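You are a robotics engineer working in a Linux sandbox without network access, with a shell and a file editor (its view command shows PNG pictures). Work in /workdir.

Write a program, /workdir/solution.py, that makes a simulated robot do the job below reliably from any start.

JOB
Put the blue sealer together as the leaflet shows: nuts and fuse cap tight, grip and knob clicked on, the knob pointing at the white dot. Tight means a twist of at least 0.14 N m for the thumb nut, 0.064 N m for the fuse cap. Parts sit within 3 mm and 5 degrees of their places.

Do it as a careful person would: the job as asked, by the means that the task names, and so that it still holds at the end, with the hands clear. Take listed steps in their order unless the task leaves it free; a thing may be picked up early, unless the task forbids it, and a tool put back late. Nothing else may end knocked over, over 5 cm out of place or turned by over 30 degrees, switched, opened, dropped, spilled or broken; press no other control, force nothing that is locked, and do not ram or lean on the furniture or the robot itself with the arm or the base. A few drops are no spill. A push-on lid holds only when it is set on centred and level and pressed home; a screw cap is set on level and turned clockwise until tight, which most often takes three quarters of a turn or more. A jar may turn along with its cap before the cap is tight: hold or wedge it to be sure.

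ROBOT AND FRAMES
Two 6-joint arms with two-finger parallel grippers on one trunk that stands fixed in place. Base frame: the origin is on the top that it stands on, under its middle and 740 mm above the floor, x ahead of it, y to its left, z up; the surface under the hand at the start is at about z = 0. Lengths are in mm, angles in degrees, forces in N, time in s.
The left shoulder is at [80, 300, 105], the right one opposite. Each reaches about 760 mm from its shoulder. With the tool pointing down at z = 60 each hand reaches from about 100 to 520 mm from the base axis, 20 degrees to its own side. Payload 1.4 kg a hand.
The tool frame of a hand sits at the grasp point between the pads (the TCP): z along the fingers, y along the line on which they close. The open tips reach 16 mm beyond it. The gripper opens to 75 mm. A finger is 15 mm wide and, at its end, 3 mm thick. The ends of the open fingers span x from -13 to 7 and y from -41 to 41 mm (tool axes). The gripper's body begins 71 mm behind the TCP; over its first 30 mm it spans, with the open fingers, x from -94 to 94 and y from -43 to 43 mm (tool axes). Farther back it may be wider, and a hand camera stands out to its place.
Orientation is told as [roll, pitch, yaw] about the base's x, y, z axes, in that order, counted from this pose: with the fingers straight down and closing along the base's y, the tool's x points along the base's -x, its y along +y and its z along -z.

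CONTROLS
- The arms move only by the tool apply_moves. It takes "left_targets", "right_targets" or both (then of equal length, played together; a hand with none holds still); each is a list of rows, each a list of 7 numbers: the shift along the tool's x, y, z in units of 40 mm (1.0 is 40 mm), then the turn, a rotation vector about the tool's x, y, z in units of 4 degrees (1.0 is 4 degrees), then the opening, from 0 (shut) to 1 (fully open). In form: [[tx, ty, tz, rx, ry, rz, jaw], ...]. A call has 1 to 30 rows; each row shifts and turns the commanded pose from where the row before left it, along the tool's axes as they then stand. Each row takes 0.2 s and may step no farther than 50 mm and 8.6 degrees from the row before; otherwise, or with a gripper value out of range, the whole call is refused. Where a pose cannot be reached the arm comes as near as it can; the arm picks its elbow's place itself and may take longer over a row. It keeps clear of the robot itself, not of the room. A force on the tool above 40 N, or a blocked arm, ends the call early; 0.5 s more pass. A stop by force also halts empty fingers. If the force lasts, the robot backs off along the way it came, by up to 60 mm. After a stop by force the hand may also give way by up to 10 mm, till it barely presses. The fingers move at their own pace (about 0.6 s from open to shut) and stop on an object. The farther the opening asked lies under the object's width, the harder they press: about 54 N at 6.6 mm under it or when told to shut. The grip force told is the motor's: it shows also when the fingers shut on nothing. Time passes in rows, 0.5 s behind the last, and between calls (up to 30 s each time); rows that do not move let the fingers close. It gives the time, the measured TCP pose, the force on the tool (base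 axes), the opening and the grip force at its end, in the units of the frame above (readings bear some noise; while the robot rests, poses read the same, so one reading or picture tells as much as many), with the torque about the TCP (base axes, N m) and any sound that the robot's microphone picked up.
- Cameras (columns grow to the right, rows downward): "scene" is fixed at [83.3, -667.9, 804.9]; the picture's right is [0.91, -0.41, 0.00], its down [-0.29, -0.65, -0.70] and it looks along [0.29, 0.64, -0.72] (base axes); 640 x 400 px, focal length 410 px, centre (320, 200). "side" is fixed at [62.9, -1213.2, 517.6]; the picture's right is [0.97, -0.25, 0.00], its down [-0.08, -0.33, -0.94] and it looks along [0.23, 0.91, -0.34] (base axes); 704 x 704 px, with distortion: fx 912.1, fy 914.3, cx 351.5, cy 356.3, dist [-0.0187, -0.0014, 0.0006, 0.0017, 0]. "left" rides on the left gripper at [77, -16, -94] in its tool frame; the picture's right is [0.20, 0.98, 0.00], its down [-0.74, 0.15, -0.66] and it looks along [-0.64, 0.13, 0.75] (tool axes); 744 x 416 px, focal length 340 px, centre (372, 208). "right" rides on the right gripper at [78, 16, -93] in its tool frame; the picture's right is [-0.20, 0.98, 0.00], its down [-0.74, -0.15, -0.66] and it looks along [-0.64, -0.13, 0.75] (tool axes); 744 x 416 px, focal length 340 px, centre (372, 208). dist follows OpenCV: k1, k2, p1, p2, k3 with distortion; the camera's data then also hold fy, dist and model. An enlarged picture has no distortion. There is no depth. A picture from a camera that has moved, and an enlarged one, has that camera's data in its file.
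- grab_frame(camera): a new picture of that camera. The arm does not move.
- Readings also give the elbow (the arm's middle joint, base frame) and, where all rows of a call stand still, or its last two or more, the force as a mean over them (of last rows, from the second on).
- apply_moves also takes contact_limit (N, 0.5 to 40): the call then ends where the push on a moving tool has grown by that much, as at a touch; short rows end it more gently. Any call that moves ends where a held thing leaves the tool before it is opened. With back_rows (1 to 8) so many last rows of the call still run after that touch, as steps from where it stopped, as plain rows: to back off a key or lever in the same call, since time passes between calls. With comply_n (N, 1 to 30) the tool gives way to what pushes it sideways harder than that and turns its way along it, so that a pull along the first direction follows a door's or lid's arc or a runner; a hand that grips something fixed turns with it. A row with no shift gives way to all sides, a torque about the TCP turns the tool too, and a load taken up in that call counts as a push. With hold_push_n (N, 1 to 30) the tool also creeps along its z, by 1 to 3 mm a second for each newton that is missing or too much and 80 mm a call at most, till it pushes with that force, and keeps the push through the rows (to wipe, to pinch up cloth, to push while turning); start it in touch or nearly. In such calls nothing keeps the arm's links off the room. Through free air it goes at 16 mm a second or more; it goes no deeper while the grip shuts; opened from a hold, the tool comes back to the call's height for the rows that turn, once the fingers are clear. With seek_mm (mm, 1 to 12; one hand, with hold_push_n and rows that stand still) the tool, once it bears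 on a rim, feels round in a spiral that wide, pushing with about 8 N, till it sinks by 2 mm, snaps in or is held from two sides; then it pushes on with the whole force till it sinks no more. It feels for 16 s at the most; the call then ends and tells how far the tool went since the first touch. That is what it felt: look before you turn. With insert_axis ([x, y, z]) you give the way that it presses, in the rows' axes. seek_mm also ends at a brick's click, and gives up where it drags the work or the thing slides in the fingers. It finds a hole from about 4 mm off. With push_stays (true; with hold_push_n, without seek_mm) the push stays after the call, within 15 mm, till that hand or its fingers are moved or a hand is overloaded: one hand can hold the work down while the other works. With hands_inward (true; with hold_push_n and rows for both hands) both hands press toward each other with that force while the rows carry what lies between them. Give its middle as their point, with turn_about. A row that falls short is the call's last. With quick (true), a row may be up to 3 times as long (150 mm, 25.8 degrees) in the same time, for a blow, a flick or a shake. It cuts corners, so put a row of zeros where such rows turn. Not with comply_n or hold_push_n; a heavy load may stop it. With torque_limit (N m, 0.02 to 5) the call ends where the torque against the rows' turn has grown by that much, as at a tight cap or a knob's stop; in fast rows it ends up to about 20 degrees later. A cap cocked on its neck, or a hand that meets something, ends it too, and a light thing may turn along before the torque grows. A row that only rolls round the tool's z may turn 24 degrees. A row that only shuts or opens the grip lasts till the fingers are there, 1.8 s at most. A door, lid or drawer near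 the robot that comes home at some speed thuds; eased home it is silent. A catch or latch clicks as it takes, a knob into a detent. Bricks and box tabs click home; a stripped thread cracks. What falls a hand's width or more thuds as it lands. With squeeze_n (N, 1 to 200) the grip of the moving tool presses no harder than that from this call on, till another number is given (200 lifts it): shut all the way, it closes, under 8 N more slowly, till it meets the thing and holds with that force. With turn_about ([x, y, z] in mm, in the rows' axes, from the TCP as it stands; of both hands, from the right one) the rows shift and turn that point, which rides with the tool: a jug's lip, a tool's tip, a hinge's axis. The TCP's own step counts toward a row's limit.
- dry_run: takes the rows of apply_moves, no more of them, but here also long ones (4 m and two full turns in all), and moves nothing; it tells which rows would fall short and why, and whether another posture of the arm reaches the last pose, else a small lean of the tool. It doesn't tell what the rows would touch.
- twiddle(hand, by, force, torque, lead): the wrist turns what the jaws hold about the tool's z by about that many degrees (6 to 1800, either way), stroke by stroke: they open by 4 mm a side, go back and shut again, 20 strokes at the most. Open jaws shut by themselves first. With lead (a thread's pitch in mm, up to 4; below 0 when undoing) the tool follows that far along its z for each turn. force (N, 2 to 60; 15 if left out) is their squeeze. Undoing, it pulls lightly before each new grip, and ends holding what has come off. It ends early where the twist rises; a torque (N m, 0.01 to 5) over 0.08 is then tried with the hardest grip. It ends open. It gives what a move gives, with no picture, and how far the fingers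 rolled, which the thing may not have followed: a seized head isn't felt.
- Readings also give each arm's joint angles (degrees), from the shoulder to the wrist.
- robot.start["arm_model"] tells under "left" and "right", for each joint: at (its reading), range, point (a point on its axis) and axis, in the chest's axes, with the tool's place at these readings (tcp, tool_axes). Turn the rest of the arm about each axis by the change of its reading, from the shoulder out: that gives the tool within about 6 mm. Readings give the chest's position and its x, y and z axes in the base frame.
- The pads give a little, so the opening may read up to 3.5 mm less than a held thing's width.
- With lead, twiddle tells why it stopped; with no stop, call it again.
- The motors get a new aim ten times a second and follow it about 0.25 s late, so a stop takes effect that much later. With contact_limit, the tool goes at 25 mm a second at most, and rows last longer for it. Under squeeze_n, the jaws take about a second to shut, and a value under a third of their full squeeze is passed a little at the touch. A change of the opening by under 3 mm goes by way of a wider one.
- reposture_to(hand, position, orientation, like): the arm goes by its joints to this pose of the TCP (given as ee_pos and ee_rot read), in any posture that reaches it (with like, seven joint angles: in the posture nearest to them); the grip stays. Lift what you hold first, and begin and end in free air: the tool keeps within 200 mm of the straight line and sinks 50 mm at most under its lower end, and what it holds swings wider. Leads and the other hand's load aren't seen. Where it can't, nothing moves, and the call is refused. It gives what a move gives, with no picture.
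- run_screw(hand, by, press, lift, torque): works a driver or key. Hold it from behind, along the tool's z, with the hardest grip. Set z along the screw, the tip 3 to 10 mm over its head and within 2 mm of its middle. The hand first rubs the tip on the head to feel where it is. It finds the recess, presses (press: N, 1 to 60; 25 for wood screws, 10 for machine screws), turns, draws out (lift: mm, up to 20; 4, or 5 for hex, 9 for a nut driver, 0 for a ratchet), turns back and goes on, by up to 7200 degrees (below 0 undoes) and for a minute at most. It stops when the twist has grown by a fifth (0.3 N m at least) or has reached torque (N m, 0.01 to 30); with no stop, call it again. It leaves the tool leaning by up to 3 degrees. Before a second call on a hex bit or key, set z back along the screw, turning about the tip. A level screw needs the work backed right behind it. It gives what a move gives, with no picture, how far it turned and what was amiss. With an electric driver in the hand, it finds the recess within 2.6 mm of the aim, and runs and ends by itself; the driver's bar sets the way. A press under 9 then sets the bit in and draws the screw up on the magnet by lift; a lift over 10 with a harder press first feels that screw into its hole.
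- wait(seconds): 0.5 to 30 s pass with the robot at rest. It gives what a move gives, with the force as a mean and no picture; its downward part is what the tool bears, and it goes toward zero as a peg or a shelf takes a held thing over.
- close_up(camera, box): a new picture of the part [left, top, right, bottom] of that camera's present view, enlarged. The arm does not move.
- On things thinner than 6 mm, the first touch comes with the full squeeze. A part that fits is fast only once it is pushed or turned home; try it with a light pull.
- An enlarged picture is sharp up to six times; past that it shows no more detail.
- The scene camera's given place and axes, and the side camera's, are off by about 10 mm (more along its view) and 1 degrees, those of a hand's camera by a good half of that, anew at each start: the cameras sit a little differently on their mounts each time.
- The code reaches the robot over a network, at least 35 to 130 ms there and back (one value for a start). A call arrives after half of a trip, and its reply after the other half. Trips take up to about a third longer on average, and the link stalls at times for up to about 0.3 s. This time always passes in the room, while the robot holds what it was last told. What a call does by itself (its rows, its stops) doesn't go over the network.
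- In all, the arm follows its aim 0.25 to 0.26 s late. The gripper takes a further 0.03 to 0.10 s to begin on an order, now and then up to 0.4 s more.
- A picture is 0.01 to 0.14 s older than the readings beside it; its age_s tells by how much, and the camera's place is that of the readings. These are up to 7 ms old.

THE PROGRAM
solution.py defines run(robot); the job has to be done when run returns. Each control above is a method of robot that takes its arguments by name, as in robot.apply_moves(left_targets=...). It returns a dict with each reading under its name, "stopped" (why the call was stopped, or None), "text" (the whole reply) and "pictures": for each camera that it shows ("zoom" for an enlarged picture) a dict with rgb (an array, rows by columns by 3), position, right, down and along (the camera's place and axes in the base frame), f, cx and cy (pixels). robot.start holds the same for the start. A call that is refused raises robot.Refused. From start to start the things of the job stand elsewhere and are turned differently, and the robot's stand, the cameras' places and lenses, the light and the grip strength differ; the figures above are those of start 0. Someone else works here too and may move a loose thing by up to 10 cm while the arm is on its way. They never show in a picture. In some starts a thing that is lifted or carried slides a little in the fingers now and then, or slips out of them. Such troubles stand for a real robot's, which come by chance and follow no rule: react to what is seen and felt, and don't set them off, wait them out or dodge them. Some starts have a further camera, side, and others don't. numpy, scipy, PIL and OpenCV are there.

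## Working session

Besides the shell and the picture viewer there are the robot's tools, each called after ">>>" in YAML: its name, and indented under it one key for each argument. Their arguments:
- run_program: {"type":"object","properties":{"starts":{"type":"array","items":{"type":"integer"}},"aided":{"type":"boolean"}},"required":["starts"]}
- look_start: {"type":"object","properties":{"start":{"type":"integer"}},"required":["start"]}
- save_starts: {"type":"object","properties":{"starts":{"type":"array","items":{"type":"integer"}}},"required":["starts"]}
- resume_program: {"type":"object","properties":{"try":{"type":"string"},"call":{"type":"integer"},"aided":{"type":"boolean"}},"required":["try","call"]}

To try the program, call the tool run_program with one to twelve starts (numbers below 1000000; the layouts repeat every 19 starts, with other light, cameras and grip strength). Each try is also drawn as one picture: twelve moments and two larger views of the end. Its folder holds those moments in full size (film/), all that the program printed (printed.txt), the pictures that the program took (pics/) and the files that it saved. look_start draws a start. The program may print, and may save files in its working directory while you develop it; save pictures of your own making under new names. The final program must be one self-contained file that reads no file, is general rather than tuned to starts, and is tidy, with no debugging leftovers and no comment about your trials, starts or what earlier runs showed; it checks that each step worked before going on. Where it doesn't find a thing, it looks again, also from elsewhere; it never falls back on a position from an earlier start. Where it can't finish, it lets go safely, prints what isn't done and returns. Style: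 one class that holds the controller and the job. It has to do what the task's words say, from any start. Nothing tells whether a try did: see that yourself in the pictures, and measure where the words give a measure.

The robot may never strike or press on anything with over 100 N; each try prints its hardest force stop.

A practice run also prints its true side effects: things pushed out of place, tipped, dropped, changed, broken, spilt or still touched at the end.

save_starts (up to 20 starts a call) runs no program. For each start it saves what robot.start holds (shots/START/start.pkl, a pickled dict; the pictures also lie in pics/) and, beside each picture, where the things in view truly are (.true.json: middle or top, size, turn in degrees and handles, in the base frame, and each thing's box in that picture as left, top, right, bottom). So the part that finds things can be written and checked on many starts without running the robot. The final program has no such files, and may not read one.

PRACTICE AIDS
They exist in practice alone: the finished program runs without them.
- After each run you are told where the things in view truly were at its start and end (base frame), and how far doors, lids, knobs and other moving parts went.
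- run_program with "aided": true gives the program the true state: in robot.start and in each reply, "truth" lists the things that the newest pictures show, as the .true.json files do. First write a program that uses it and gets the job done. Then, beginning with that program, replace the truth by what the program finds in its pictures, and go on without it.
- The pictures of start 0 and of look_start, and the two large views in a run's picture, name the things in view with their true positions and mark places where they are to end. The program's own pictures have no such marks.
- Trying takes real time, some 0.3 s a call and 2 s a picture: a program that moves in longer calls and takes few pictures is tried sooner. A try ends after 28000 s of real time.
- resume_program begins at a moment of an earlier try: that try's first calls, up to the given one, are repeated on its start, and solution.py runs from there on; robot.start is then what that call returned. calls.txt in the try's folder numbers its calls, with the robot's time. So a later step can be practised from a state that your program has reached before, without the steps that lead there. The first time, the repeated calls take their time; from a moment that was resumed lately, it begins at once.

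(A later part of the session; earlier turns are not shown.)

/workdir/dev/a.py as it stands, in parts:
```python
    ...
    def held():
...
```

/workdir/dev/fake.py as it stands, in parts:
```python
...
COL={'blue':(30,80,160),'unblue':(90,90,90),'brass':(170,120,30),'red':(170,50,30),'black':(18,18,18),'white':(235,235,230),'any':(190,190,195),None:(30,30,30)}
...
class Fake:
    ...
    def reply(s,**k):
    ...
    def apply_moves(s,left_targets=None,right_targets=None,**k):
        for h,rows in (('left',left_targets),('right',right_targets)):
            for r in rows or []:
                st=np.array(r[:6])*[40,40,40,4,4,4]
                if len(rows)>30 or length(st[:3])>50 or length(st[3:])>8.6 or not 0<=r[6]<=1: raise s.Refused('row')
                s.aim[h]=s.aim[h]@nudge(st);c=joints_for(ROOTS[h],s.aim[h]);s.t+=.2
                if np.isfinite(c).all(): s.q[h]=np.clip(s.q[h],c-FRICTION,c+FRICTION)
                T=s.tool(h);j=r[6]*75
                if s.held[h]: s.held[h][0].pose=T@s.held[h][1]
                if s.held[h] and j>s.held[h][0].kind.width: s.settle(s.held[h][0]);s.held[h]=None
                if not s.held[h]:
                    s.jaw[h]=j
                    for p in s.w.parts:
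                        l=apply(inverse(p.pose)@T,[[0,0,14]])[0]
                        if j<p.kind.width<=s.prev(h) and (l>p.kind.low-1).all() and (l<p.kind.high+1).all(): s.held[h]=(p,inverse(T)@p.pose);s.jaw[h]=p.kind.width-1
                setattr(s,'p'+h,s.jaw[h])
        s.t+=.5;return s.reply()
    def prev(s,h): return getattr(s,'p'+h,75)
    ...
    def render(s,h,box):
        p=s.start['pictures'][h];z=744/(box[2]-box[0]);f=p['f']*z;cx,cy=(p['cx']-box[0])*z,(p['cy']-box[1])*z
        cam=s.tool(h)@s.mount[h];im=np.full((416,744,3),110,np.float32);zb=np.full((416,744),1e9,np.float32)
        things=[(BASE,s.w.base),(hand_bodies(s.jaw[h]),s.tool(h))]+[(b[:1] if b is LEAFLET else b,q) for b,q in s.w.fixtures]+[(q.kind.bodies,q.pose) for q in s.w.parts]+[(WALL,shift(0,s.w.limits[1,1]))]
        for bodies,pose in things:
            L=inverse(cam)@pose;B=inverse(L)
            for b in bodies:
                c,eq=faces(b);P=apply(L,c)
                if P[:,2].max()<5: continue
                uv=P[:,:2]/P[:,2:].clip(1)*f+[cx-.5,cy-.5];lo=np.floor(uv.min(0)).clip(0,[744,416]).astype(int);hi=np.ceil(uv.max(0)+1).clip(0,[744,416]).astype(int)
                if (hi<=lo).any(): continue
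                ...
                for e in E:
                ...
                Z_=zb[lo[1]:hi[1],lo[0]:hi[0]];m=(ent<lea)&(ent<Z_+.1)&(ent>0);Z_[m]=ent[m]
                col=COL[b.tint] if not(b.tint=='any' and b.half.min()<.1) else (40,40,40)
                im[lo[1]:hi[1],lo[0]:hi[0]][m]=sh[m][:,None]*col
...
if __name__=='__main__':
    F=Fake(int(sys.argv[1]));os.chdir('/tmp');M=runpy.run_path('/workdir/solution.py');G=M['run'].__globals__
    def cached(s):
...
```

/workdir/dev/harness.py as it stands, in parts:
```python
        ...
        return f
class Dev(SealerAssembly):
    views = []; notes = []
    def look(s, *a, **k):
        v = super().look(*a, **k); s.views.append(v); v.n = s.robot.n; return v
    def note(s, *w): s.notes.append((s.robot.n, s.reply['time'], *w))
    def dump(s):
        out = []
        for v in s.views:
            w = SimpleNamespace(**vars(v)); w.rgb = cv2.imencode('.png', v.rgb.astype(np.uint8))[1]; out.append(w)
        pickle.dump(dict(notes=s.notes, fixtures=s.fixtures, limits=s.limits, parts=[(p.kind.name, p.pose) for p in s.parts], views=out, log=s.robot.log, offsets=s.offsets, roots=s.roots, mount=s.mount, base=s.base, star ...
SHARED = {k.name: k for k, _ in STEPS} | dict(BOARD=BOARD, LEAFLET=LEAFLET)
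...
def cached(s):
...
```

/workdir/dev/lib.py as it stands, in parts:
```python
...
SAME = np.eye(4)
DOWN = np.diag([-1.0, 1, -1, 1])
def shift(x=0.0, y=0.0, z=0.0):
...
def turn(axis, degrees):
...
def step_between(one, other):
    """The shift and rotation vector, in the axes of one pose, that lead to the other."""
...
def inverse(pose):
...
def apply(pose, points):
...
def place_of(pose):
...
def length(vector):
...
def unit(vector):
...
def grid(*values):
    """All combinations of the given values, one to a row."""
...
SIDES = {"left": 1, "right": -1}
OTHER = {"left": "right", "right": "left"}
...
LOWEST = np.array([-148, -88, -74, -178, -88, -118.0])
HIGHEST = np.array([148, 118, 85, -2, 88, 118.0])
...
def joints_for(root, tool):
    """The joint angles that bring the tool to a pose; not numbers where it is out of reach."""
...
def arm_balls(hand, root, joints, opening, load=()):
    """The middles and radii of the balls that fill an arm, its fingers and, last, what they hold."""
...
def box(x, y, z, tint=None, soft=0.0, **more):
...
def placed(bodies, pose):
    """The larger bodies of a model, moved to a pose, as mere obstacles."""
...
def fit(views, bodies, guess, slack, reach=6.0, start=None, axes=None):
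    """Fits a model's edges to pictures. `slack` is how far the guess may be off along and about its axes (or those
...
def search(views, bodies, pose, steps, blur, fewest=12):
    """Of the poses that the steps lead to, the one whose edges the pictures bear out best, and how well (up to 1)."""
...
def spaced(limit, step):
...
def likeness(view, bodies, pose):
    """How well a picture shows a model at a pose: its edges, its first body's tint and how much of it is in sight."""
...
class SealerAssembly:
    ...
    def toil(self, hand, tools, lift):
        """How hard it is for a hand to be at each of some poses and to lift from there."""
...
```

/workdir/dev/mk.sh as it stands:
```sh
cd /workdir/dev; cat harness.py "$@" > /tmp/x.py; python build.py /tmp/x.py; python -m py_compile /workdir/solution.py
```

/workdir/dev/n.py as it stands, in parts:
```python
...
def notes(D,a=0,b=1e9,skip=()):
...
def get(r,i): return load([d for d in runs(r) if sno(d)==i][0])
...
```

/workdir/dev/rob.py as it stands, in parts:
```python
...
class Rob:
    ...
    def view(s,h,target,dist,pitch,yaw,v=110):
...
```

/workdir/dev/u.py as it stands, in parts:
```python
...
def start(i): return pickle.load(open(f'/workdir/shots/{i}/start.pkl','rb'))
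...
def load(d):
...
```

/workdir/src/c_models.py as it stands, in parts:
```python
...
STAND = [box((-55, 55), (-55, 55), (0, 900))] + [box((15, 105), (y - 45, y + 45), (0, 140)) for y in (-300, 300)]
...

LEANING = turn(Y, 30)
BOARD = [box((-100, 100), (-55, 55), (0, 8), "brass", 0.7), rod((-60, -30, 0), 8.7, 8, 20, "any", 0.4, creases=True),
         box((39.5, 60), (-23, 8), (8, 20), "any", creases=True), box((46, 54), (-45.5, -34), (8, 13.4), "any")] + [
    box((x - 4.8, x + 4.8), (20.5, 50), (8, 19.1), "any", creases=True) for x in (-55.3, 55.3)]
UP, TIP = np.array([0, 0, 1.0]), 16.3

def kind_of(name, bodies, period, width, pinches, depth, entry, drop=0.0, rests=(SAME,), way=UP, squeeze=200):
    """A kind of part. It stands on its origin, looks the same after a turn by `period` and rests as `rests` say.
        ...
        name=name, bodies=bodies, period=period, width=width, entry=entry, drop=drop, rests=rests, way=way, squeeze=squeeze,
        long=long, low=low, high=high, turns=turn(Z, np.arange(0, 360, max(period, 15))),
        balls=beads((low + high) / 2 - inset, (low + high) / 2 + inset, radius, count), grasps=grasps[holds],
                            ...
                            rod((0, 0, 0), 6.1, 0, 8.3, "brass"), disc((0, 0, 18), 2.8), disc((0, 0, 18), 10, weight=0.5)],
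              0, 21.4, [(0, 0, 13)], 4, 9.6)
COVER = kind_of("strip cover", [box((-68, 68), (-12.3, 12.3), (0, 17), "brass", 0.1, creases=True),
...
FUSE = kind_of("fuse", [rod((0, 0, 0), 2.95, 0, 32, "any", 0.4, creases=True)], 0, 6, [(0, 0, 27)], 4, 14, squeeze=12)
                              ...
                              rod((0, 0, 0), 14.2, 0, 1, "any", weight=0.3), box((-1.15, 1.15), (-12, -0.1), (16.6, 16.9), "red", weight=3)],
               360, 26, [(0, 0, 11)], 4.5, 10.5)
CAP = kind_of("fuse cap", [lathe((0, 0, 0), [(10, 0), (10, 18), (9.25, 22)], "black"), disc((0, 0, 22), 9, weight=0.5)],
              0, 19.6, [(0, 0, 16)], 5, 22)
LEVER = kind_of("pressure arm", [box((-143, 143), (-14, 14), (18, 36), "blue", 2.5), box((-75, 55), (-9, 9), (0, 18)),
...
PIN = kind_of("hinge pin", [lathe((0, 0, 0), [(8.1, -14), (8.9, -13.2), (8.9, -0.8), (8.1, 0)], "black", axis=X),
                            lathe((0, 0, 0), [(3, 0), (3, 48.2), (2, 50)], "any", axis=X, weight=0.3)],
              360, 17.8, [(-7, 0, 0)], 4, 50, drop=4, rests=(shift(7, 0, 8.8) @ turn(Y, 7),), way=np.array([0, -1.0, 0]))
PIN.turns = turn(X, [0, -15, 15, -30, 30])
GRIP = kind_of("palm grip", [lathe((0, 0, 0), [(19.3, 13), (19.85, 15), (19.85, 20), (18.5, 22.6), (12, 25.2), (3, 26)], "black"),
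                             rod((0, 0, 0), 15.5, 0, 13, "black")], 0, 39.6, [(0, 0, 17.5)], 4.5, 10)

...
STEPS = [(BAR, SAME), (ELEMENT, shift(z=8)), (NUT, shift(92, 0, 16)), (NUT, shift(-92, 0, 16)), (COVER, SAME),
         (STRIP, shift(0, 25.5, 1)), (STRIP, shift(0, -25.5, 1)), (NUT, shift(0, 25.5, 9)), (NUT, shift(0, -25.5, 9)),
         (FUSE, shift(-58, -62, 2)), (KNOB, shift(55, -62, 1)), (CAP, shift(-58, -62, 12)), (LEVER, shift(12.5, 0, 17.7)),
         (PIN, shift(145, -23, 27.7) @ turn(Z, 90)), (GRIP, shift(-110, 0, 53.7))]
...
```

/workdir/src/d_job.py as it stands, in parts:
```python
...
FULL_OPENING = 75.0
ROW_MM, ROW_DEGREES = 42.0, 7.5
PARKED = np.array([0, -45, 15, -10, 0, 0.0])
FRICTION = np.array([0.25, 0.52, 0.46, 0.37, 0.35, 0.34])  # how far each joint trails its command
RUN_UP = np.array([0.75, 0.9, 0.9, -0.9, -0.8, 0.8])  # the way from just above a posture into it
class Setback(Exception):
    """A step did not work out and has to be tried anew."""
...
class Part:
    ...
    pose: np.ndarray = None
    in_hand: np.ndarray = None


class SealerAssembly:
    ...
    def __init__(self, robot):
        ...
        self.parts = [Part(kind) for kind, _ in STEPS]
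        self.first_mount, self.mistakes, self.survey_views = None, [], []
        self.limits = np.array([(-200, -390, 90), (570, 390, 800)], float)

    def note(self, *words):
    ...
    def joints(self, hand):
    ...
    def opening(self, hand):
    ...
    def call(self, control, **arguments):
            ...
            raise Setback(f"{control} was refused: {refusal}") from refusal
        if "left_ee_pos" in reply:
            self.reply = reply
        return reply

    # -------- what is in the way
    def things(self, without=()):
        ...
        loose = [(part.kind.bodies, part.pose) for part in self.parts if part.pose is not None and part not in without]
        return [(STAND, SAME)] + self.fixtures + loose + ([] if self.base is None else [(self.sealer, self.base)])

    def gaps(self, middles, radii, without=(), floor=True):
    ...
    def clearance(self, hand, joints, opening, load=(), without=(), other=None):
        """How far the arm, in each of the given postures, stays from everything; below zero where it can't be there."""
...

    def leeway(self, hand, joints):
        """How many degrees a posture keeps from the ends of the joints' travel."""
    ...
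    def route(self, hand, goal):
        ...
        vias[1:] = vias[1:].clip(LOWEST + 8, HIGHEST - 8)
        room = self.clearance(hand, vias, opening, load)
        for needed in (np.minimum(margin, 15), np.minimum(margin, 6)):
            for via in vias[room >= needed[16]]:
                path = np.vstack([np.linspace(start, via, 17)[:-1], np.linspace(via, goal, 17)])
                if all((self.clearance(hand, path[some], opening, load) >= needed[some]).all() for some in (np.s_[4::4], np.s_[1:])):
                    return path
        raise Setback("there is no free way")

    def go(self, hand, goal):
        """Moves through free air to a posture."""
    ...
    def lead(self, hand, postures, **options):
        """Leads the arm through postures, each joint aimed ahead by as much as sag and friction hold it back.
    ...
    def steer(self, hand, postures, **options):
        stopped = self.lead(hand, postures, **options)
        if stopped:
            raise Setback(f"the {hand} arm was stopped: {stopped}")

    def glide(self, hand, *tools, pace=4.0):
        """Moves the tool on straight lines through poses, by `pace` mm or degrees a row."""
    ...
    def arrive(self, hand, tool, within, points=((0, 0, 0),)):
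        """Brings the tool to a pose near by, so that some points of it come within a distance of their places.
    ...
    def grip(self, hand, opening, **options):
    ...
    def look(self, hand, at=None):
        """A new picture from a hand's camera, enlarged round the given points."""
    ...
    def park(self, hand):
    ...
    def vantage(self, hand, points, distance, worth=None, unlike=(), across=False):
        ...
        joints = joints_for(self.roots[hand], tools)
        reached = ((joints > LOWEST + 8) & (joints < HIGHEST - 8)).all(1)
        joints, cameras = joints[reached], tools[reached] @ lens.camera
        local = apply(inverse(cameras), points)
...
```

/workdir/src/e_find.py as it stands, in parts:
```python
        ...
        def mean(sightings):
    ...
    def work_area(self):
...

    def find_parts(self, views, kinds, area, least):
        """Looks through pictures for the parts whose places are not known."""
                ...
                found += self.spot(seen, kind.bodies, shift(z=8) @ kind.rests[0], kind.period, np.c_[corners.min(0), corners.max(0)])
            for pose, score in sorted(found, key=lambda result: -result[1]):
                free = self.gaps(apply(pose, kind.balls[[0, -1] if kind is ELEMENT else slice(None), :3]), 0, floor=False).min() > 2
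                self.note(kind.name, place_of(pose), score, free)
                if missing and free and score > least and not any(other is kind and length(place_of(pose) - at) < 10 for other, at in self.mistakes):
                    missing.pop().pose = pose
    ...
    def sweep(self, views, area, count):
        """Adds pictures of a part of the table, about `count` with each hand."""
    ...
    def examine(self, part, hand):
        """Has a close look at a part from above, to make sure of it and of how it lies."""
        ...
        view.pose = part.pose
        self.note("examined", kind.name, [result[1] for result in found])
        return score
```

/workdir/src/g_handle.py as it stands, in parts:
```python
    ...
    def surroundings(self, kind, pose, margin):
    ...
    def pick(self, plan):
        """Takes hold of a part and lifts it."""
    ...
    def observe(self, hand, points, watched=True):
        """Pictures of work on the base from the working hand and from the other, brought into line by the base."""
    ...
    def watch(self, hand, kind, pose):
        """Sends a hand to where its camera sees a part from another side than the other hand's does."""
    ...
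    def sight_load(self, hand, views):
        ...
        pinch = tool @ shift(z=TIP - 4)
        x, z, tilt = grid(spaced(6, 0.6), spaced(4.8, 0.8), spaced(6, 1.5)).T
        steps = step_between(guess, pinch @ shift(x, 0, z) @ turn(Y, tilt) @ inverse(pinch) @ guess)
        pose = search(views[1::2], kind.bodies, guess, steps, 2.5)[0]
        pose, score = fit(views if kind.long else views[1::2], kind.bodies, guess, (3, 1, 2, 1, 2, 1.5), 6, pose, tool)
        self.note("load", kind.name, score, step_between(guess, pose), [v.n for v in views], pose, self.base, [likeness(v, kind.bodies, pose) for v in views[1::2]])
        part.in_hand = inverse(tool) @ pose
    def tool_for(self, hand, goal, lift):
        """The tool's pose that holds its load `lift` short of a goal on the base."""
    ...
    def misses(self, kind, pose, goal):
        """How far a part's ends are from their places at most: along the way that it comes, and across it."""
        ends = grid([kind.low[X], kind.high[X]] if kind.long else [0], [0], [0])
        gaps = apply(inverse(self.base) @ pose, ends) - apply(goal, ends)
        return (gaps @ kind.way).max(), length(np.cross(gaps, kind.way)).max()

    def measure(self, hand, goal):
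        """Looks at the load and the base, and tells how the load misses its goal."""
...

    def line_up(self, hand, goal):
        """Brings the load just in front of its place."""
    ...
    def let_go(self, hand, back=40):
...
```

```bash
cd /workdir; python - <<'E'
p='src/d_job.py';s=open(p).read()
s=s.replace("""        return [(STAND, SAME)] + self.fixtures + loose + ([] if self.base is None else [(self.sealer, self.base)])
""","""        bench = [] if self.base is None else [(self.sealer, self.base), (NEXT_PLACE, shift(470, self.base[1, 3] - 440) @ LEANING)]
        return [(STAND, SAME)] + self.fixtures + loose + bench
""")
s=s.replace("""    def leeway(self, hand, joints):""","""    def height(self, hand, joints, load=()):
        \"\"\"How far above the table a hand and its load stay.\"\"\"
        middles, radii = arm_balls(hand, self.roots[hand], joints, self.jaw[hand], load)
        return (middles[..., Z] - radii).min(-1)

    def leeway(self, hand, joints):""")
s=s.replace("""        room = self.clearance(hand, vias, opening, load)
        for needed in (np.minimum(margin, 15), np.minimum(margin, 6)):
            for via in vias[room >= needed[16]]:
                path = np.vstack([np.linspace(start, via, 17)[:-1], np.linspace(via, goal, 17)])
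                if all((self.clearance(hand, path[some], opening, load) >= needed[some]).all() for some in (np.s_[4::4], np.s_[1:])):
                    return path
""","""        room = self.clearance(hand, vias, opening, load)
        floor = np.linspace(*self.height(hand, np.array([start, goal]), load), 33).clip(None, SAFE_HEIGHT) - 3
        for needed in (np.minimum(margin, 15), np.minimum(margin, 6)):
            for via in vias[room >= needed[16]]:
                path = np.vstack([np.linspace(start, via, 17)[:-1], np.linspace(via, goal, 17)])
                if (self.height(hand, path, load) >= floor).all() and all(
                        (self.clearance(hand, path[some], opening, load) >= needed[some]).all() for some in (np.s_[4::4], np.s_[1:])):
                    return path
""")
s=s.replace("""        reached = ((joints > LOWEST + 8) & (joints < HIGHEST - 8)).all(1)
""","""        reached = ((joints > LOWEST + 8) & (joints < HIGHEST - 8)).all(1) & (tools[:, Z, 3] > SAFE_HEIGHT + 25)
""")
s=s.replace("""ROW_MM, ROW_DEGREES = 42.0, 7.5
""","""ROW_MM, ROW_DEGREES = 42.0, 7.5
SAFE_HEIGHT = 65.0  # above whatever may lie unseen on the table
""")
s=s.replace("""        stopped = self.lead(hand, postures, **options)
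        if stopped:
""","""        stopped = self.lead(hand, postures, **options)
        if stopped and "left the tool" in stopped and self.load[hand] is None:
            stopped = self.lead(hand, postures[-1:], **options)
        if stopped:
""")
s=s.replace("""        if "left_ee_pos" in reply:
            self.reply = reply
""","""        if "left_ee_pos" in reply:
            self.reply = reply
        self.clicks += "click" in str(reply.get("heard"))
""")
s=s.replace("""        self.first_mount, self.mistakes, self.survey_views = None, [], []
""","""        self.first_mount, self.mistakes, self.survey_views, self.clicks = None, [], [], 0
""")
s=s.replace("""    in_hand: np.ndarray = None
""","""    in_hand: np.ndarray = None
    lost_at: np.ndarray = None
""")
open(p,'w').write(s)

p='src/c_models.py';s=open(p).read()
s=s.replace("""LEANING = turn(Y, 30)
""","""LEANING = turn(Y, 30)
NEXT_PLACE = [box((0, 200), (-500, 0), (0, 320))]
""")
s=s.replace("""def kind_of(name, bodies, period, width, pinches, depth, entry, drop=0.0, rests=(SAME,), way=UP, squeeze=200):""",
"""def kind_of(name, bodies, period, width, pinches, depth, entry, drop=0.0, rests=(SAME,), way=UP, squeeze=200, twist=0.0, clicks=False):""")
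s=s.replace("""        long=long, low=low,""","""        twist=twist, clicks=clicks, ends=grid([low[X], high[X]] if period else [0], [0], [0]), long=long, low=low,""")
s=s.replace("0, 21.4, [(0, 0, 13)], 4, 9.6)","0, 21.4, [(0, 0, 13)], 4, 9.6, drop=4.6, twist=0.14)")
s=s.replace("360, 26, [(0, 0, 11)], 4.5, 10.5)","360, 26, [(0, 0, 11)], 4.5, 10.5, clicks=True)")
s=s.replace("0, 19.6, [(0, 0, 16)], 5, 22)","0, 19.6, [(0, 0, 16)], 5, 22, drop=2, twist=0.064)")
s=s.replace("360, 17.8, [(-7, 0, 0)], 4, 50, drop=4, rests=(shift(7, 0, 8.8) @ turn(Y, 7),), way=np.array([0, -1.0, 0]))","360, 17.8, [(-8.5, 0, 0)], 4, 50, drop=1, rests=(shift(7, 0, 8.8) @ turn(Y, 7),), way=np.array([0, -1.0, 0]))")
s=s.replace("0, 39.6, [(0, 0, 17.5)], 4.5, 10)","0, 39.6, [(0, 0, 17.5)], 4.5, 10, clicks=True)")
open(p,'w').write(s)

p='src/g_handle.py';s=open(p).read()
s=s.replace("""        ends = grid([kind.low[X], kind.high[X]] if kind.long else [0], [0], [0])
        gaps = apply(inverse(self.base) @ pose, ends) - apply(goal, ends)
""","""        gaps = apply(inverse(self.base) @ pose, kind.ends) - apply(goal, kind.ends)
""")
s=s.replace("""        x, z, tilt = grid(spaced(6, 0.6), spaced(4.8, 0.8), spaced(6, 1.5)).T
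""","""        x, z, tilt = grid(spaced(7.2, 0.8), spaced(6.4, 0.8), spaced(12, 1.5)).T
""")
s=s.replace("""        self.note("load", kind.name, score, step_between(guess, pose),""","""        self.note("load", kind.name, score, step_between(pinch, pose @ inverse(guess) @ pinch),""")
a=s.index('    def line_up');s=s[:a]
s+='''    def let_go(self, hand):
        """Opens the fingers and lifts them clear."""
        part = self.load[hand]
        self.grip(hand, part.kind.width + 8)
        self.load[hand], part.pose, part.in_hand = None, self.tool(hand) @ part.in_hand, None
        self.withdraw(hand)

    def withdraw(self, hand):
        self.glide(hand, shift(z=12) @ self.tool(hand), pace=3)
        self.glide(hand, shift(z=28) @ self.tool(hand), pace=10)

    def set_down(self, hand, pose):
        """Stands the load on the table."""
        tool = pose @ inverse(self.load[hand].in_hand)
        self.go(hand, self.posture(hand, shift(z=30) @ tool))
        self.glide(hand, shift(z=-3) @ tool)
        part = self.load[hand]
        self.let_go(hand)
        part.pose = pose

    def fetch(self, kind, goal):
        """Gets a part into a hand in a grasp that suits its goal. Tells the hand and how the part is to be turned there."""
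        for _ in range(5):
            plan = self.plan(self.locate(kind), goal)
            if not self.examine(plan.part, plan.hand):
                continue
            plan = self.plan([plan.part], goal)
            self.note("plan", kind.name, plan.hand, plan.cost, plan.final, -(plan.start @ plan.grasp)[2, 2], -(plan.end @ plan.grasp)[2, 2])
            base = self.base
            self.pick(plan)
            if plan.final:
                return plan.hand, inverse(base) @ plan.end
            self.set_down(plan.hand, plan.end)
        raise Setback(f"the {kind.name} could not be taken in a way that suits its place")

    def inspect(self, hand, part, goal, watched=True):
        """Looks how a part that has been let go misses its goal."""
        kind = part.kind
        self.grip(hand, FULL_OPENING)
        views = self.observe(hand, self.surroundings(kind, self.base @ goal, 14), watched)
        guess = self.base @ goal
        lifts = self.base @ shift(*np.outer(np.arange(-2, kind.entry + 2, 0.5), kind.way).T) @ goal
        pose = search(views[1::2], kind.bodies, guess, step_between(guess, lifts), 2)[0]
        slack = (2, 2, 3, 2, 2, 4) if watched else (0.3, 0.3, 3, 1, 1, 4)
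        part.pose, score = fit(views if kind.long else views[1::2], kind.bodies, pose, slack, 8)
        self.note("inspect", kind.name, score, step_between(guess, part.pose), [v.n for v in views], part.pose, self.base, [likeness(v, kind.bodies, part.pose) for v in views[1::2]])
        if score < 0.3:
            raise Setback(f"the {kind.name} is not to be seen in its place")
        return self.misses(kind, part.pose, goal)
'''
open(p,'w').write(s)

p='src/e_find.py';s=open(p).read()
s=s.replace("""        self.note("examined", kind.name, [result[1] for result in found])
        return score
""","""        self.note("examined", kind.name, [result[1] for result in found], view.n)
        if score < 0.35 and kind is not FUSE:
            self.mistakes.append((kind, place_of(part.pose)))
            part.pose, part.lost_at = None, place_of(part.pose)
        return part.pose is not None

    def locate(self, kind):
        \"\"\"The loose parts of a kind. If none is known, it is looked for where it was lost, then everywhere.\"\"\"
        parts, views = [part for part in self.parts if part.kind is kind], []
        for reach, least in ((130, 0.55), (250, 0.5), (900, 0.5), (900, 0.4), (900, 0.35)):
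            if any(part.pose is not None for part in parts):
                break
            area = self.work_area()
            if parts[0].lost_at is not None:
                area = (parts[0].lost_at[:2, None] + [-reach, reach]).clip(area[:, :1], area[:, 1:])
            self.jaw = dict.fromkeys(SIDES, FULL_OPENING)
            self.sweep(views, area, 1 + reach // 250)
            self.find_parts(views, [kind], area, least)
        if all(part.pose is None for part in parts):
            raise Setback(f"the {kind.name} was not found")
        return [part for part in parts if part.pose is not None]
""")
open(p,'w').write(s)
E
cat > src/h_fit.py <<'E'

    # -------- fitting

    def line_up(self, hand, goal):
        """Brings the load just in front of its place."""
        part = self.load[hand]
        for attempt in range(3):
            self.arrive(hand, self.tool_for(hand, goal, part.kind.entry + 3), 0.8, apply(part.in_hand, part.kind.balls[:, :3]))
            if self.measure(hand, goal)[1] < 1 + 0.3 * attempt:
                break

    def wiggle(self, hand, tool, middle, way, arm=np.inf):
        """Feels round in a spiral about a pose of the tool, across a way and, with an `arm`, turning about `middle`."""
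        count = np.arange(1, 29)
        size = np.interp(count, [0, 22, 28], [1, 4.5, 0])
        first = unit(np.cross(way, (1, 0, 0)))
        across = np.outer(size * np.cos(0.8 * count), first) + np.outer(size * np.sin(0.8 * count), np.cross(way, first))
        tools = shift(*(middle + across).T) @ turn(Z, np.degrees(size * np.sin(0.5 * count) / arm)) @ shift(*-middle) @ tool
        self.steer(hand, [self.posture(hand, pose) for pose in (*tools, tool)])

    def insert(self, hand, goal):
        """Brings the load into its place, as far as it is to be held."""
        part = self.load[hand]
        kind, way = part.kind, self.base[:3, :3] @ part.kind.way
        self.go(hand, self.posture(hand, shift(z=16) @ self.tool_for(hand, goal, kind.entry + 5)))
        self.watch(OTHER[hand], kind, self.base @ shift(*(kind.entry + 3) * kind.way) @ goal)
        self.measure(hand, goal)
        depth = max(kind.entry - 7, kind.drop - 2)
        for _ in range(3):
            self.line_up(hand, goal)
            self.glide(hand, self.tool_for(hand, goal, depth), pace=2)
            for tries in range(3):
                if tries:
                    self.wiggle(hand, self.tool_for(hand, goal, depth), place_of(self.base @ goal), way, 100 if kind.long and way[Z] > 0.5 else np.inf)
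                short, aside = self.measure(hand, goal)
                if short < kind.entry - 1.6 and aside < 2.5:
                    self.glide(hand, self.tool_for(hand, goal, kind.drop - 1.5), pace=2.5)
                    return
            self.glide(hand, self.tool_for(hand, goal, kind.entry + 6))
        raise Setback(f"the {kind.name} does not go in")

    def press(self, hand, tool, way, force):
        """Presses on from a pose of the tool, against a way, till it clicks or the force is reached."""
        clicks = self.clicks
        for depth in range(6, 80, 6):
            stopped = self.lead(hand, [self.posture(hand, shift(*-depth * way) @ tool)] * 2)
            self.note("press", depth, np.array(self.reply[hand + "_wrist_force"]), step_between(tool, self.tool(hand)), self.reply.get("heard"))
            if stopped or self.clicks > clicks or self.reply[hand + "_wrist_force"] @ way > force:
                break
        self.steer(hand, [self.posture(hand, self.tool(hand))] * 2)
        return self.clicks > clicks

    def strokes(self, axis, width):
        """The hand, and the tool's poses about an upright axis, for the longest and straightest stroke clockwise."""
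        yaws, found = np.arange(360, -360, -7.5), []
        for hand in SIDES:
            x, y, _ = place_of(axis) - place_of(self.roots[hand])
            radial = shift(*place_of(axis)) @ turn(Z, np.degrees(np.arctan2(y, x)))
            for outward, tilt in grid([0, 5, 10, 15], [0, -10, 10, -20, 20, -30, 30]):
                tools = radial @ turn(Y, -outward) @ turn(Z, yaws) @ turn(Y, tilt) @ DOWN @ shift(z=4 - TIP)
                free = np.isfinite(self.toil(hand, tools, 8 * UP))
                if free.any():
                    free[free] = self.clearance(hand, joints_for(self.roots[hand], tools[free]), width + 10, (), self.parts, PARKED) > 0
                    run = max(np.split(np.arange(len(yaws)), np.flatnonzero(np.diff(free)) + 1), key=lambda run: free[run].sum())
                    found.append((free[run].sum() / (1 + (outward / 8) ** 2 + (tilt / 20) ** 2), hand, tools[run]))
        worth, hand, tools = max(found, key=lambda option: option[0], default=(0, None, None))
        if not worth or len(tools) < 6:
            raise Setback("there is no room to turn the hand")
        return hand, tools

    def screw(self, part, goal):
        """Screws a part down, stroke by stroke with a light grip, then tightens it with the hardest."""
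        kind = part.kind
        head = shift(z=kind.high[Z] - 3.5)
        hand, tools = self.strokes(self.base @ goal @ head, kind.width)
        tools = inverse(self.base) @ tools
        self.note("strokes", hand, len(tools), np.degrees(np.arccos(-tools[[0, -1], 2, 2])))
        self.park(OTHER[hand])
        at, self.jaw[hand] = len(tools) // 2, kind.width + 11
        self.go(hand, self.posture(hand, self.base @ shift(z=kind.drop + 32) @ tools[at]))
        lift = self.inspect(hand, part, goal, False)[0]
        self.jaw[hand] = kind.width + 11
        self.glide(hand, self.base @ shift(z=lift + 22) @ tools[at], pace=10)
        self.arrive(hand, self.base @ shift(z=lift + 10) @ tools[at], 1.3)
        self.glide(hand, self.base @ shift(z=lift) @ tools[at])
        for _ in range(int(3200 / 7.5 / (len(tools) - 1)) + 3):
            postures = np.array([self.posture(hand, tool) for tool in self.base @ shift(z=lift) @ tools])
            self.steer(hand, [*postures[at:0:-3], postures[0]], quick=True)
            self.sag[hand] += (postures[0] - self.joints(hand)) / 2
            self.grip(hand, 0, squeeze_n=10)
            if abs(self.opening(hand) - kind.width) > 3:
                raise Setback(f"the fingers lost the {kind.name}")
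            stopped = self.lead(hand, [*postures[3:-1:3], postures[-1]], torque_limit=0.1 if kind.twist > 0.1 else 0.06, quick=True)
            at = abs(postures[:, 5] - self.joints(hand)[5]).argmin()
            self.note("stroke", at, self.reply[hand + "_torque"][Z], self.opening(hand), apply(inverse(self.base @ goal) @ self.tool(hand), [(0, 0, TIP)])[0], stopped and stopped[20:60], self.reply.get("heard"))
            lift = max(0.0, lift - at * 7.5 / 360 * 0.8)
            self.grip(hand, kind.width + 11)
            if stopped and "torque" in stopped:
                self.steer(hand, [*postures[at:0:-3], postures[0]], quick=True)
                twist = self.tighten(hand, postures, 0.07 + 1.6 * kind.twist)
                at = abs(postures[:, 5] - self.joints(hand)[5]).argmin()
                self.grip(hand, kind.width + 11)
                if twist:
                    self.withdraw(hand)
                    return hand, twist
        raise Setback(f"the {kind.name} does not get tight")

    def tighten(self, hand, postures, wanted):
        """Turns on in small steps till two readings running show the wanted twist, which it then tells."""
        self.grip(hand, 0, squeeze_n=200)
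        twists = [0.0]
        for share in np.arange(0.3, min(len(postures) - 1, 9), 0.3):
            posture = postures[int(share)] + share % 1 * (postures[int(share) + 1] - postures[int(share)])
            self.steer(hand, [posture] * 2)
            twists.append(self.reply[hand + "_torque"][Z])
            if np.mean(twists[-2:]) > wanted or twists[-1] > 1.3 * wanted:
                self.note("tight", np.round(twists, 2).tolist(), self.reply.get("heard"))
                return np.mean(twists[-2:])
        self.note("not tight", np.round(twists, 2).tolist())
        return None

    def install(self, kind, goal):
        """Does one step of the leaflet and checks it."""
        hand, goal = self.fetch(kind, goal)
        part = self.load[hand]
        self.insert(hand, goal)
        if kind.clicks or kind is PIN:
            self.press(hand, self.tool_for(hand, goal, 0), self.base[:3, :3] @ kind.way, 30 if kind.clicks else 8)
        self.measure(hand, goal)
        self.let_go(hand)
        short, aside = self.inspect(hand, part, goal)
        if kind.twist:
            hand, twist = self.screw(part, goal)
            short, aside = self.inspect(hand, part, goal, False)
        print(kind.name, np.round([short, aside], 1))
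        self.parts.remove(part)
        self.sealer = self.sealer + placed(kind.bodies, goal)
E
cat dev/build.py; python - <<'E'
p='/workdir/dev/harness.py';s=open(p).read()
s=s.replace("""        v = super().look(*a, **k); s.views.append(v); v.n = s.robot.n; return v
""","""        v = super().look(*a, **k); s.views.append(v); v.n = s.robot.n
        if len(s.views) > 9 and not any(s.views[-9] is w for w in s.survey_views): s.views[-9] = packed(s.views[-9])
        return v
""")
s=s.replace("""        out = []
        for v in s.views:
            w = SimpleNamespace(**vars(v)); w.rgb = cv2.imencode('.png', v.rgb.astype(np.uint8))[1]; out.append(w)
""","""        out = [packed(v) for v in s.views]
""")
s=s.replace("class Dev(","""def packed(v):
    w = SimpleNamespace(**vars(v))
    if w.rgb.ndim == 3: w.rgb = cv2.imencode('.jpg', v.rgb, [cv2.IMWRITE_JPEG_QUALITY, 96, cv2.IMWRITE_JPEG_SAMPLING_FACTOR, cv2.IMWRITE_JPEG_SAMPLING_FACTOR_444])[1]
    return w
class Dev(""")
open(p,'w').write(s)
E
cat > dev/x8.py <<'E'
def experiment(s):
    cached(s)
    odd = s.robot.start['left_ee_pos'] in ODD
    for i in ((0,1,4,5,6,7) if not odd else (4,9,10,11,12,13,14)):
        kind,goal=STEPS[i]
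        try: s.install(kind,goal)
        except Setback as e:
            print(kind.name,'SETBACK',e);s.note('setback',str(e))
            for h in SIDES:
                if s.load[h] is not None: s.let_go(h)
                else: s.grip(h,min(75,s.opening(h)+10));s.withdraw(h)
E
cd dev; python - <<'E' >> x8.py
import pickle
print('ODD =',[list(pickle.load(open(f'/workdir/shots/{i}/start.pkl','rb'))['left_ee_pos']) for i in (5,10,16)])
E
tail -1 x8.py; sh mk.sh x8.py; export OMP_NUM_THREADS=1; (time python fake.py 5) 2>&1 | tail -20 & (time python fake.py 0) 2>&1 | tail -20; wait
```

```text
import glob,sys
src=''.join(open(f).read() for f in sorted(glob.glob('/workdir/src/[a-y]_*.py')))
open('/workdir/dev/lib.py','w').write(src)
if len(sys.argv)>1:
    open('/workdir/solution.py','w').write(src if sys.argv[1]=='final' else src+'\n\n'+open(sys.argv[1]).read())
ODD = [[396.6, 295.7, 129.5], [396.5, 296.0, 129.1], [392.2, 295.5, 123.1]]
                                            ~~~~~~~~~~^^^
  File "/workdir/solution.py", line 1362, in withdraw
    self.glide(hand, shift(z=12) @ self.tool(hand), pace=3)
    ~~~~~~~~~~^^^^^^^^^^^^^^^^^^^^^^^^^^^^^^^^^^^^^^^^^^^^^
  File "/workdir/solution.py", line 795, in glide
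    self.steer(hand, [self.posture(hand, tool) for tool in path[1:]])
                      ~~~~~~~~~~~~^^^^^^^^^^^^
  File "/workdir/solution.py", line 768, in posture
    raise Setback("a pose is out of reach")
<run_path>.Setback: a pose is out of reach
strip cover [0.2 1.2]
fuse [-1.8  0.2]
timer knob SETBACK the timer knob is not to be seen in its place
fuse cap SETBACK apply_moves was refused: row
pressure arm SETBACK there is no free way
sim 180 cpu 47 real 46 {'apply_moves': 0, 'close_up': 8, 'grab_frame': 7} calls 207

real	0m48.407s
user	0m46.001s
sys	0m1.091s
insulating bar [-0.2  0.3]
heating element [-0.4  0.5]
strip cover [-0.7  0.5]
clamp strip [-1.   0.8]
clamp strip [-0.5  1.1]
thumb nut SETBACK the thumb nut was not found
sim 256 cpu 108 real 108 {'apply_moves': 1, 'close_up': 12, 'grab_frame': 16} calls 296

real	1m49.869s
user	1m43.284s
sys	0m5.332s
```

```bash
cd /workdir/dev; export OMP_NUM_THREADS=1; sed -i "s|os.chdir('/tmp')|os.makedirs('/tmp/fake'+sys.argv[1],exist_ok=True);os.chdir('/tmp/fake'+sys.argv[1])|" fake.py; cat >> n.py <<'E'
E
sed -i "s|^def get(r,i): return load|def get(r,i): return load(f'/tmp/fake{i}') if r==0 else load|" n.py
python - <<'E'
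from n import *
D=load('/tmp');notes(D,240,1000,('base','thumb nut'))
E
python fake.py 5 >/dev/null 2>&1; python n.py 0 5 85 300
```

```text
290 249 setback the thumb nut was not found
86 74 examined timer knob [0.96] 86
86 74 plan timer knob left 2.53 True 0.94 0.94
88 76 before timer knob 0.94 [ 0.   0.1  0.2  0.2  0.  -0.3] 88
   arr | 0.0
92 81 gripped timer knob 25 [ 0. -0.  0. -0. -0.  0.]
100 90 load timer knob 0.9 [ 1.1 -0.2 -1.4  0.2  0.5  0.3] [0.92, 0.92]
100 90 misses 31.71 3.57 [ 1.2  3.3 31.6 -0.7  0.5  0. ]
   arr | 0.0
105 92 load timer knob 0.84 [ 0.7 -0.2 -0.7 -0.1  0.4 -0.5] [0.89, 0.92]
105 92 misses 14.25 0.63 [-0.4  0.4 14.2 -0.5  0.4  0.4]
110 93 load timer knob 0.84 [ 0.5 -0.2 -0.6  0.2  0.2  0. ] [0.91, 0.93]
110 93 misses 4.06 0.57 [-0.6  0.1  4.  -0.1  0.4 -0.1]
112 95 press 6 [0 0 0] [ 2.1 -0.1  5.6  0.   0.  -0. ] None
113 96 press 12 [0 0 0] [ 4.2 -0.1 11.2  0.   0.  -0. ] None
114 97 press 18 [0 0 0] [ 6.3 -0.1 16.9  0.   0.   0. ] None
115 98 press 24 [0 0 0] [ 8.3 -0.2 22.5  0.   0.   0. ] None
116 99 press 30 [0 0 0] [10.4 -0.2 28.1  0.   0.   0. ] None
117 100 press 36 [0 0 0] [13.  -0.2 33.6 -0.   0.  -0.1] None
118 101 press 42 [0 0 0] [15.1 -0.3 39.2  0.   0.  -0.1] None
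119 102 press 48 [0 0 0] [17.1 -0.3 44.8  0.   0.   0. ] None
120 102 press 54 [0 0 0] [19.2 -0.3 50.5  0.   0.   0. ] None
121 103 press 60 [0 0 0] [21.3 -0.4 56.1  0.   0.   0. ] None
122 104 press 66 [0 0 0] [23.4 -0.4 61.7  0.   0.   0. ] None
123 105 press 72 [0 0 0] [25.9 -0.5 67.2  0.   0.  -0.1] None
124 106 press 78 [0 0 0] [28.  -0.5 72.8  0.   0.   0. ] None
129 107 load timer knob 0.31 [ 0.8  0.3 -0.5  0.   0.  -0.1] [0.0, 0.06]
129 107 misses -78.68 4.62 [ -4.6   0.4 -78.9   0.5   0.9  -0. ]
137 111 inspect timer knob 0.05 [-0.5  1.3 12.2  0.7  0.2 -0.4] [0.05, -0.01]
137 111 setback the timer knob is not to be seen in its place
146 123 examined fuse cap [0.98] 146
146 123 plan fuse cap left 0.68 True 0.98 0.99
148 124 before fuse cap 0.97 [ 0.1 -0.1 -0.2  0.  -0.  -0. ] 148
   arr | 0.0
152 129 gripped fuse cap 18.6 [ 0.  0. -0.  0.  0. -0.]
160 139 load fuse cap 0.61 [-0.1  0.   0.3 -0.1  0.   0.1] [0.85, 0.08]
160 139 misses 40.96 6.08 [ 6.1  0.3 41.  -0.1  2.2  0.1]
   arr | 0.0
165 141 load fuse cap 0.53 [ 1.5 -0.4 -1.9  0.1  0.1 -0.2] [0.86, 0.45]
165 141 misses 26.08 1.38 [-1.3 -0.4 26.1 -0.1 -0.2  0. ]
   arr | 0.0
170 142 load fuse cap 0.55 [-0.1 -0.   0.2  0.3  0.6  0.1] [0.86, 0.59]
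170 142 misses 24.74 0.15 [-0.1 -0.1 24.7 -0.3  0.5 -0.1]
175 144 load fuse cap 0.86 [-0.5  0.3  0.5 -0.8 -0.8 -2.1] [0.83, 0.62]
175 144 misses 14.52 0.51 [ 0.4  0.3 14.5  0.1 -2.3  2.2]
180 146 load fuse cap 0.81 [-0.  -0.  -0.   0.1 -0.2  0.6] [0.85, 0.57]
180 146 misses 0.86 0.07 [ 0.1  0.   0.9  0.1 -0.1 -0.5]
188 150 inspect fuse cap 0.63 [ 0.6 -0.5 -1.   0.2 -0.2  0.8] [0.95, 0.69]
188 150 strokes left 33 [0.5 0.5]
193 156 inspect fuse cap 0.96 [ 0.7 -0.6 -0.9  0.3 -0.8 -3.8] [0.95]
   arr | 0.0
196 159 setback apply_moves was refused: row
206 179 examined pressure arm [0.74, 0.26] 206
206 179 plan pressure arm left 1.51 True 0.99 0.98
206 179 setback there is no free way
```

```bash
cd /workdir/dev; export OMP_NUM_THREADS=1; python - <<'E'
from n import *
D=load('/tmp');notes(D,170,240,('base',))
s=open('fake.py').read()
s=s.replace("length(st[:3])>50 or length(st[3:])>8.6","length(st[:3])>50*(1+2*('quick' in k)) or length(st[3:])>8.6*(1+2*('quick' in k))")
s=s.replace("        s.t+=.5;return s.reply()","""        s.t+=.5;r=s.reply();h='left' if left_targets else 'right'
        if 'torque_limit' in k:
            s.nt=getattr(s,'nt',0)+1
            if s.nt%2==0: r['stopped']='the torque grew';s.aim[h]=s.tool(h)
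        if s.held[h]:
            p=s.held[h][0];r[h+'_torque']=[0,0,.4]
            if any(kk is p.kind and length(place_of(s.w.base@g)-place_of(p.pose))<7 for kk,g in STEPS): r['heard']='click'
        return r""")
open('fake.py','w').write(s)
p='/workdir/src/h_fit.py';s=open(p).read()
s=s.replace("""            if stopped or self.clicks > clicks or self.reply[hand + "_wrist_force"] @ way > force:
""","""            sunk = place_of(tool - self.tool(hand)) @ way
            if stopped or self.clicks > clicks or self.reply[hand + "_wrist_force"] @ way > force or sunk > 9:
""")
open(p,'w').write(s)
E
```

```text
171 126 examined clamp strip [0.81] 171
171 126 plan clamp strip right 6.88 True 0.87 0.86
173 128 before clamp strip 0.63 [-0.8 -0.1  0.4 -0.6  0.2 -0. ] 173
   arr | 0.0
177 133 gripped clamp strip 19 [-0.  0.  0.  0.  0. -0.]
185 141 load clamp strip 0.71 [ 0.7  0.1 -0.6 -0.3 -0.   0.2] [0.55, 0.34]
185 141 misses 48.15 4.79 [-1.3 -3.2 47.6  0.1  0.5  1.2]
   arr | 0.0
190 143 load clamp strip 0.81 [-0.5  0.   0.4  0.8 -0.5 -0.6] [0.56, 0.63]
190 143 misses 20.42 0.29 [ 0.3 -0.1 18.6 -0.7 -1.6 -0.1]
195 144 load clamp strip 0.79 [-0.   0.   0.1  0.1  0.  -0.1] [0.56, 0.53]
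195 144 misses 11.66 0.35 [ 0.  -0.1 11.6 -0.   0.   0.2]
200 145 load clamp strip 0.78 [ 0.   0.  -0.1 -0.   0.  -0. ] [0.56, 0.5]
200 145 misses 11.77 0.21 [ 0.   0.2 11.7  0.1  0.1  0. ]
208 149 inspect clamp strip 0.96 [-1.  -0.5 -0.8 -0.7  0.3 -0. ] [0.38, 0.94]
211 154 examined thumb nut [0.34] 211
213 155 examined thumb nut [0.29] 213
216 161 examined thumb nut [0.3] 216
218 162 examined thumb nut [0.33] 218
222 166 thumb nut [ 259.  -173.8   -0. ] 0.49 True
222 166 thumb nut [ 176.2 -105.    -0.1] 0.46 True
222 166 thumb nut [295.1 -44.5   0. ] 0.2 True
222 166 thumb nut [294.8 -99.4  -0. ] 0.07 True
222 166 thumb nut [295.2 -76.7  -0. ] 0.06 True
222 166 thumb nut [ 340.8 -119.1    0. ] 0.01 True
222 166 thumb nut [ 344.3 -115.    -0.1] -0.0 True
222 166 thumb nut [ 328.7 -113.2    0.1] -0.01 True
222 166 thumb nut [ 320.5 -112.9   -0. ] -0.01 True
233 182 thumb nut [ 258.9 -174.1   -0.1] 0.71 True
233 182 thumb nut [ 421.8 -194.9   -0.1] 0.64 True
233 182 thumb nut [ 449.8 -107.2   -0. ] 0.55 True
233 182 thumb nut [ 176.1 -105.    -0.1] 0.49 True
233 182 thumb nut [292.6 -43.9  -0.1] 0.29 True
233 182 thumb nut [250.  -12.9   0.1] 0.07 True
233 182 thumb nut [249.3  68.   -0.4] 0.06 True
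233 182 thumb nut [295.1 -74.7  -0. ] 0.06 True
233 182 thumb nut [248.4  48.8  -0.2] 0.05 True
233 182 thumb nut [ 92.4 -77.2  -0. ] 0.01 True
233 182 thumb nut [ 324.  -117.9   -0. ] 0.0 True
233 182 thumb nut [ 92.6 -81.8   0.1] -0.0 True
```

```bash
cd /workdir/dev; export OMP_NUM_THREADS=1; python - <<'E'
s=open('fake.py').read()
s=s.replace("b.half.min()<.1)","b.half.min()<.1 and b.half.max()<5)").replace("col=COL[b.tint] if","col=COL[b.tint if b.half.min()>.1 or b.tint!='any' else bodies[0].tint] if")
open('fake.py','w').write(s)
p='/workdir/src/e_find.py';s=open(p).read()
s=s.replace("""            for pose, score in sorted(found, key=lambda result: -result[1]):
""","""            found = [(pose, score - 0.15 * self.doubts(kind, pose)) for pose, score in found]
            for pose, score in sorted(found, key=lambda result: -result[1]):
""")
s=s.replace(""" and not any(other is kind and length(place_of(pose) - at) < 10 for other, at in self.mistakes):""",":")
s=s.replace("""    def find_parts(self""","""    def doubts(self, kind, pose):
        \"\"\"How often a close look has shown no such part at this place.\"\"\"
        return sum(other is kind and length(place_of(pose) - place) < 15 for other, place in self.mistakes)

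    def find_parts(self""")
s=s.replace("if score < 0.35 and kind is not FUSE:","if score < 0.35 - 0.05 * self.doubts(kind, part.pose) and kind is not FUSE:")
open(p,'w').write(s)
E
sh mk.sh x8.py;  (time python fake.py 5) 2>&1 | tail -20 & (time python fake.py 0) 2>&1 | tail -20; wait
```

```text
strip cover [0.2 1.2]
fuse [-1.8  0.2]
timer knob [-0.9  1.8]
fuse cap [-0.9  0.8]
pressure arm [0.4 0.9]
hinge pin [-0.6  1.2]
palm grip [-2.6  0.4]
sim 263 cpu 73 real 72 {'apply_moves': 1, 'close_up': 16, 'grab_frame': 15} calls 323

real	1m13.691s
user	1m11.968s
sys	0m1.120s
insulating bar [-0.2  0.3]
heating element [-0.4  0.5]
strip cover [-0.7  0.6]
clamp strip [-1.   0.8]
clamp strip [-0.4  1.2]
thumb nut SETBACK the fingers lost the thumb nut
sim 204 cpu 78 real 78 {'apply_moves': 0, 'close_up': 15, 'grab_frame': 12} calls 268

real	1m18.933s
user	1m16.690s
sys	0m1.520s
```

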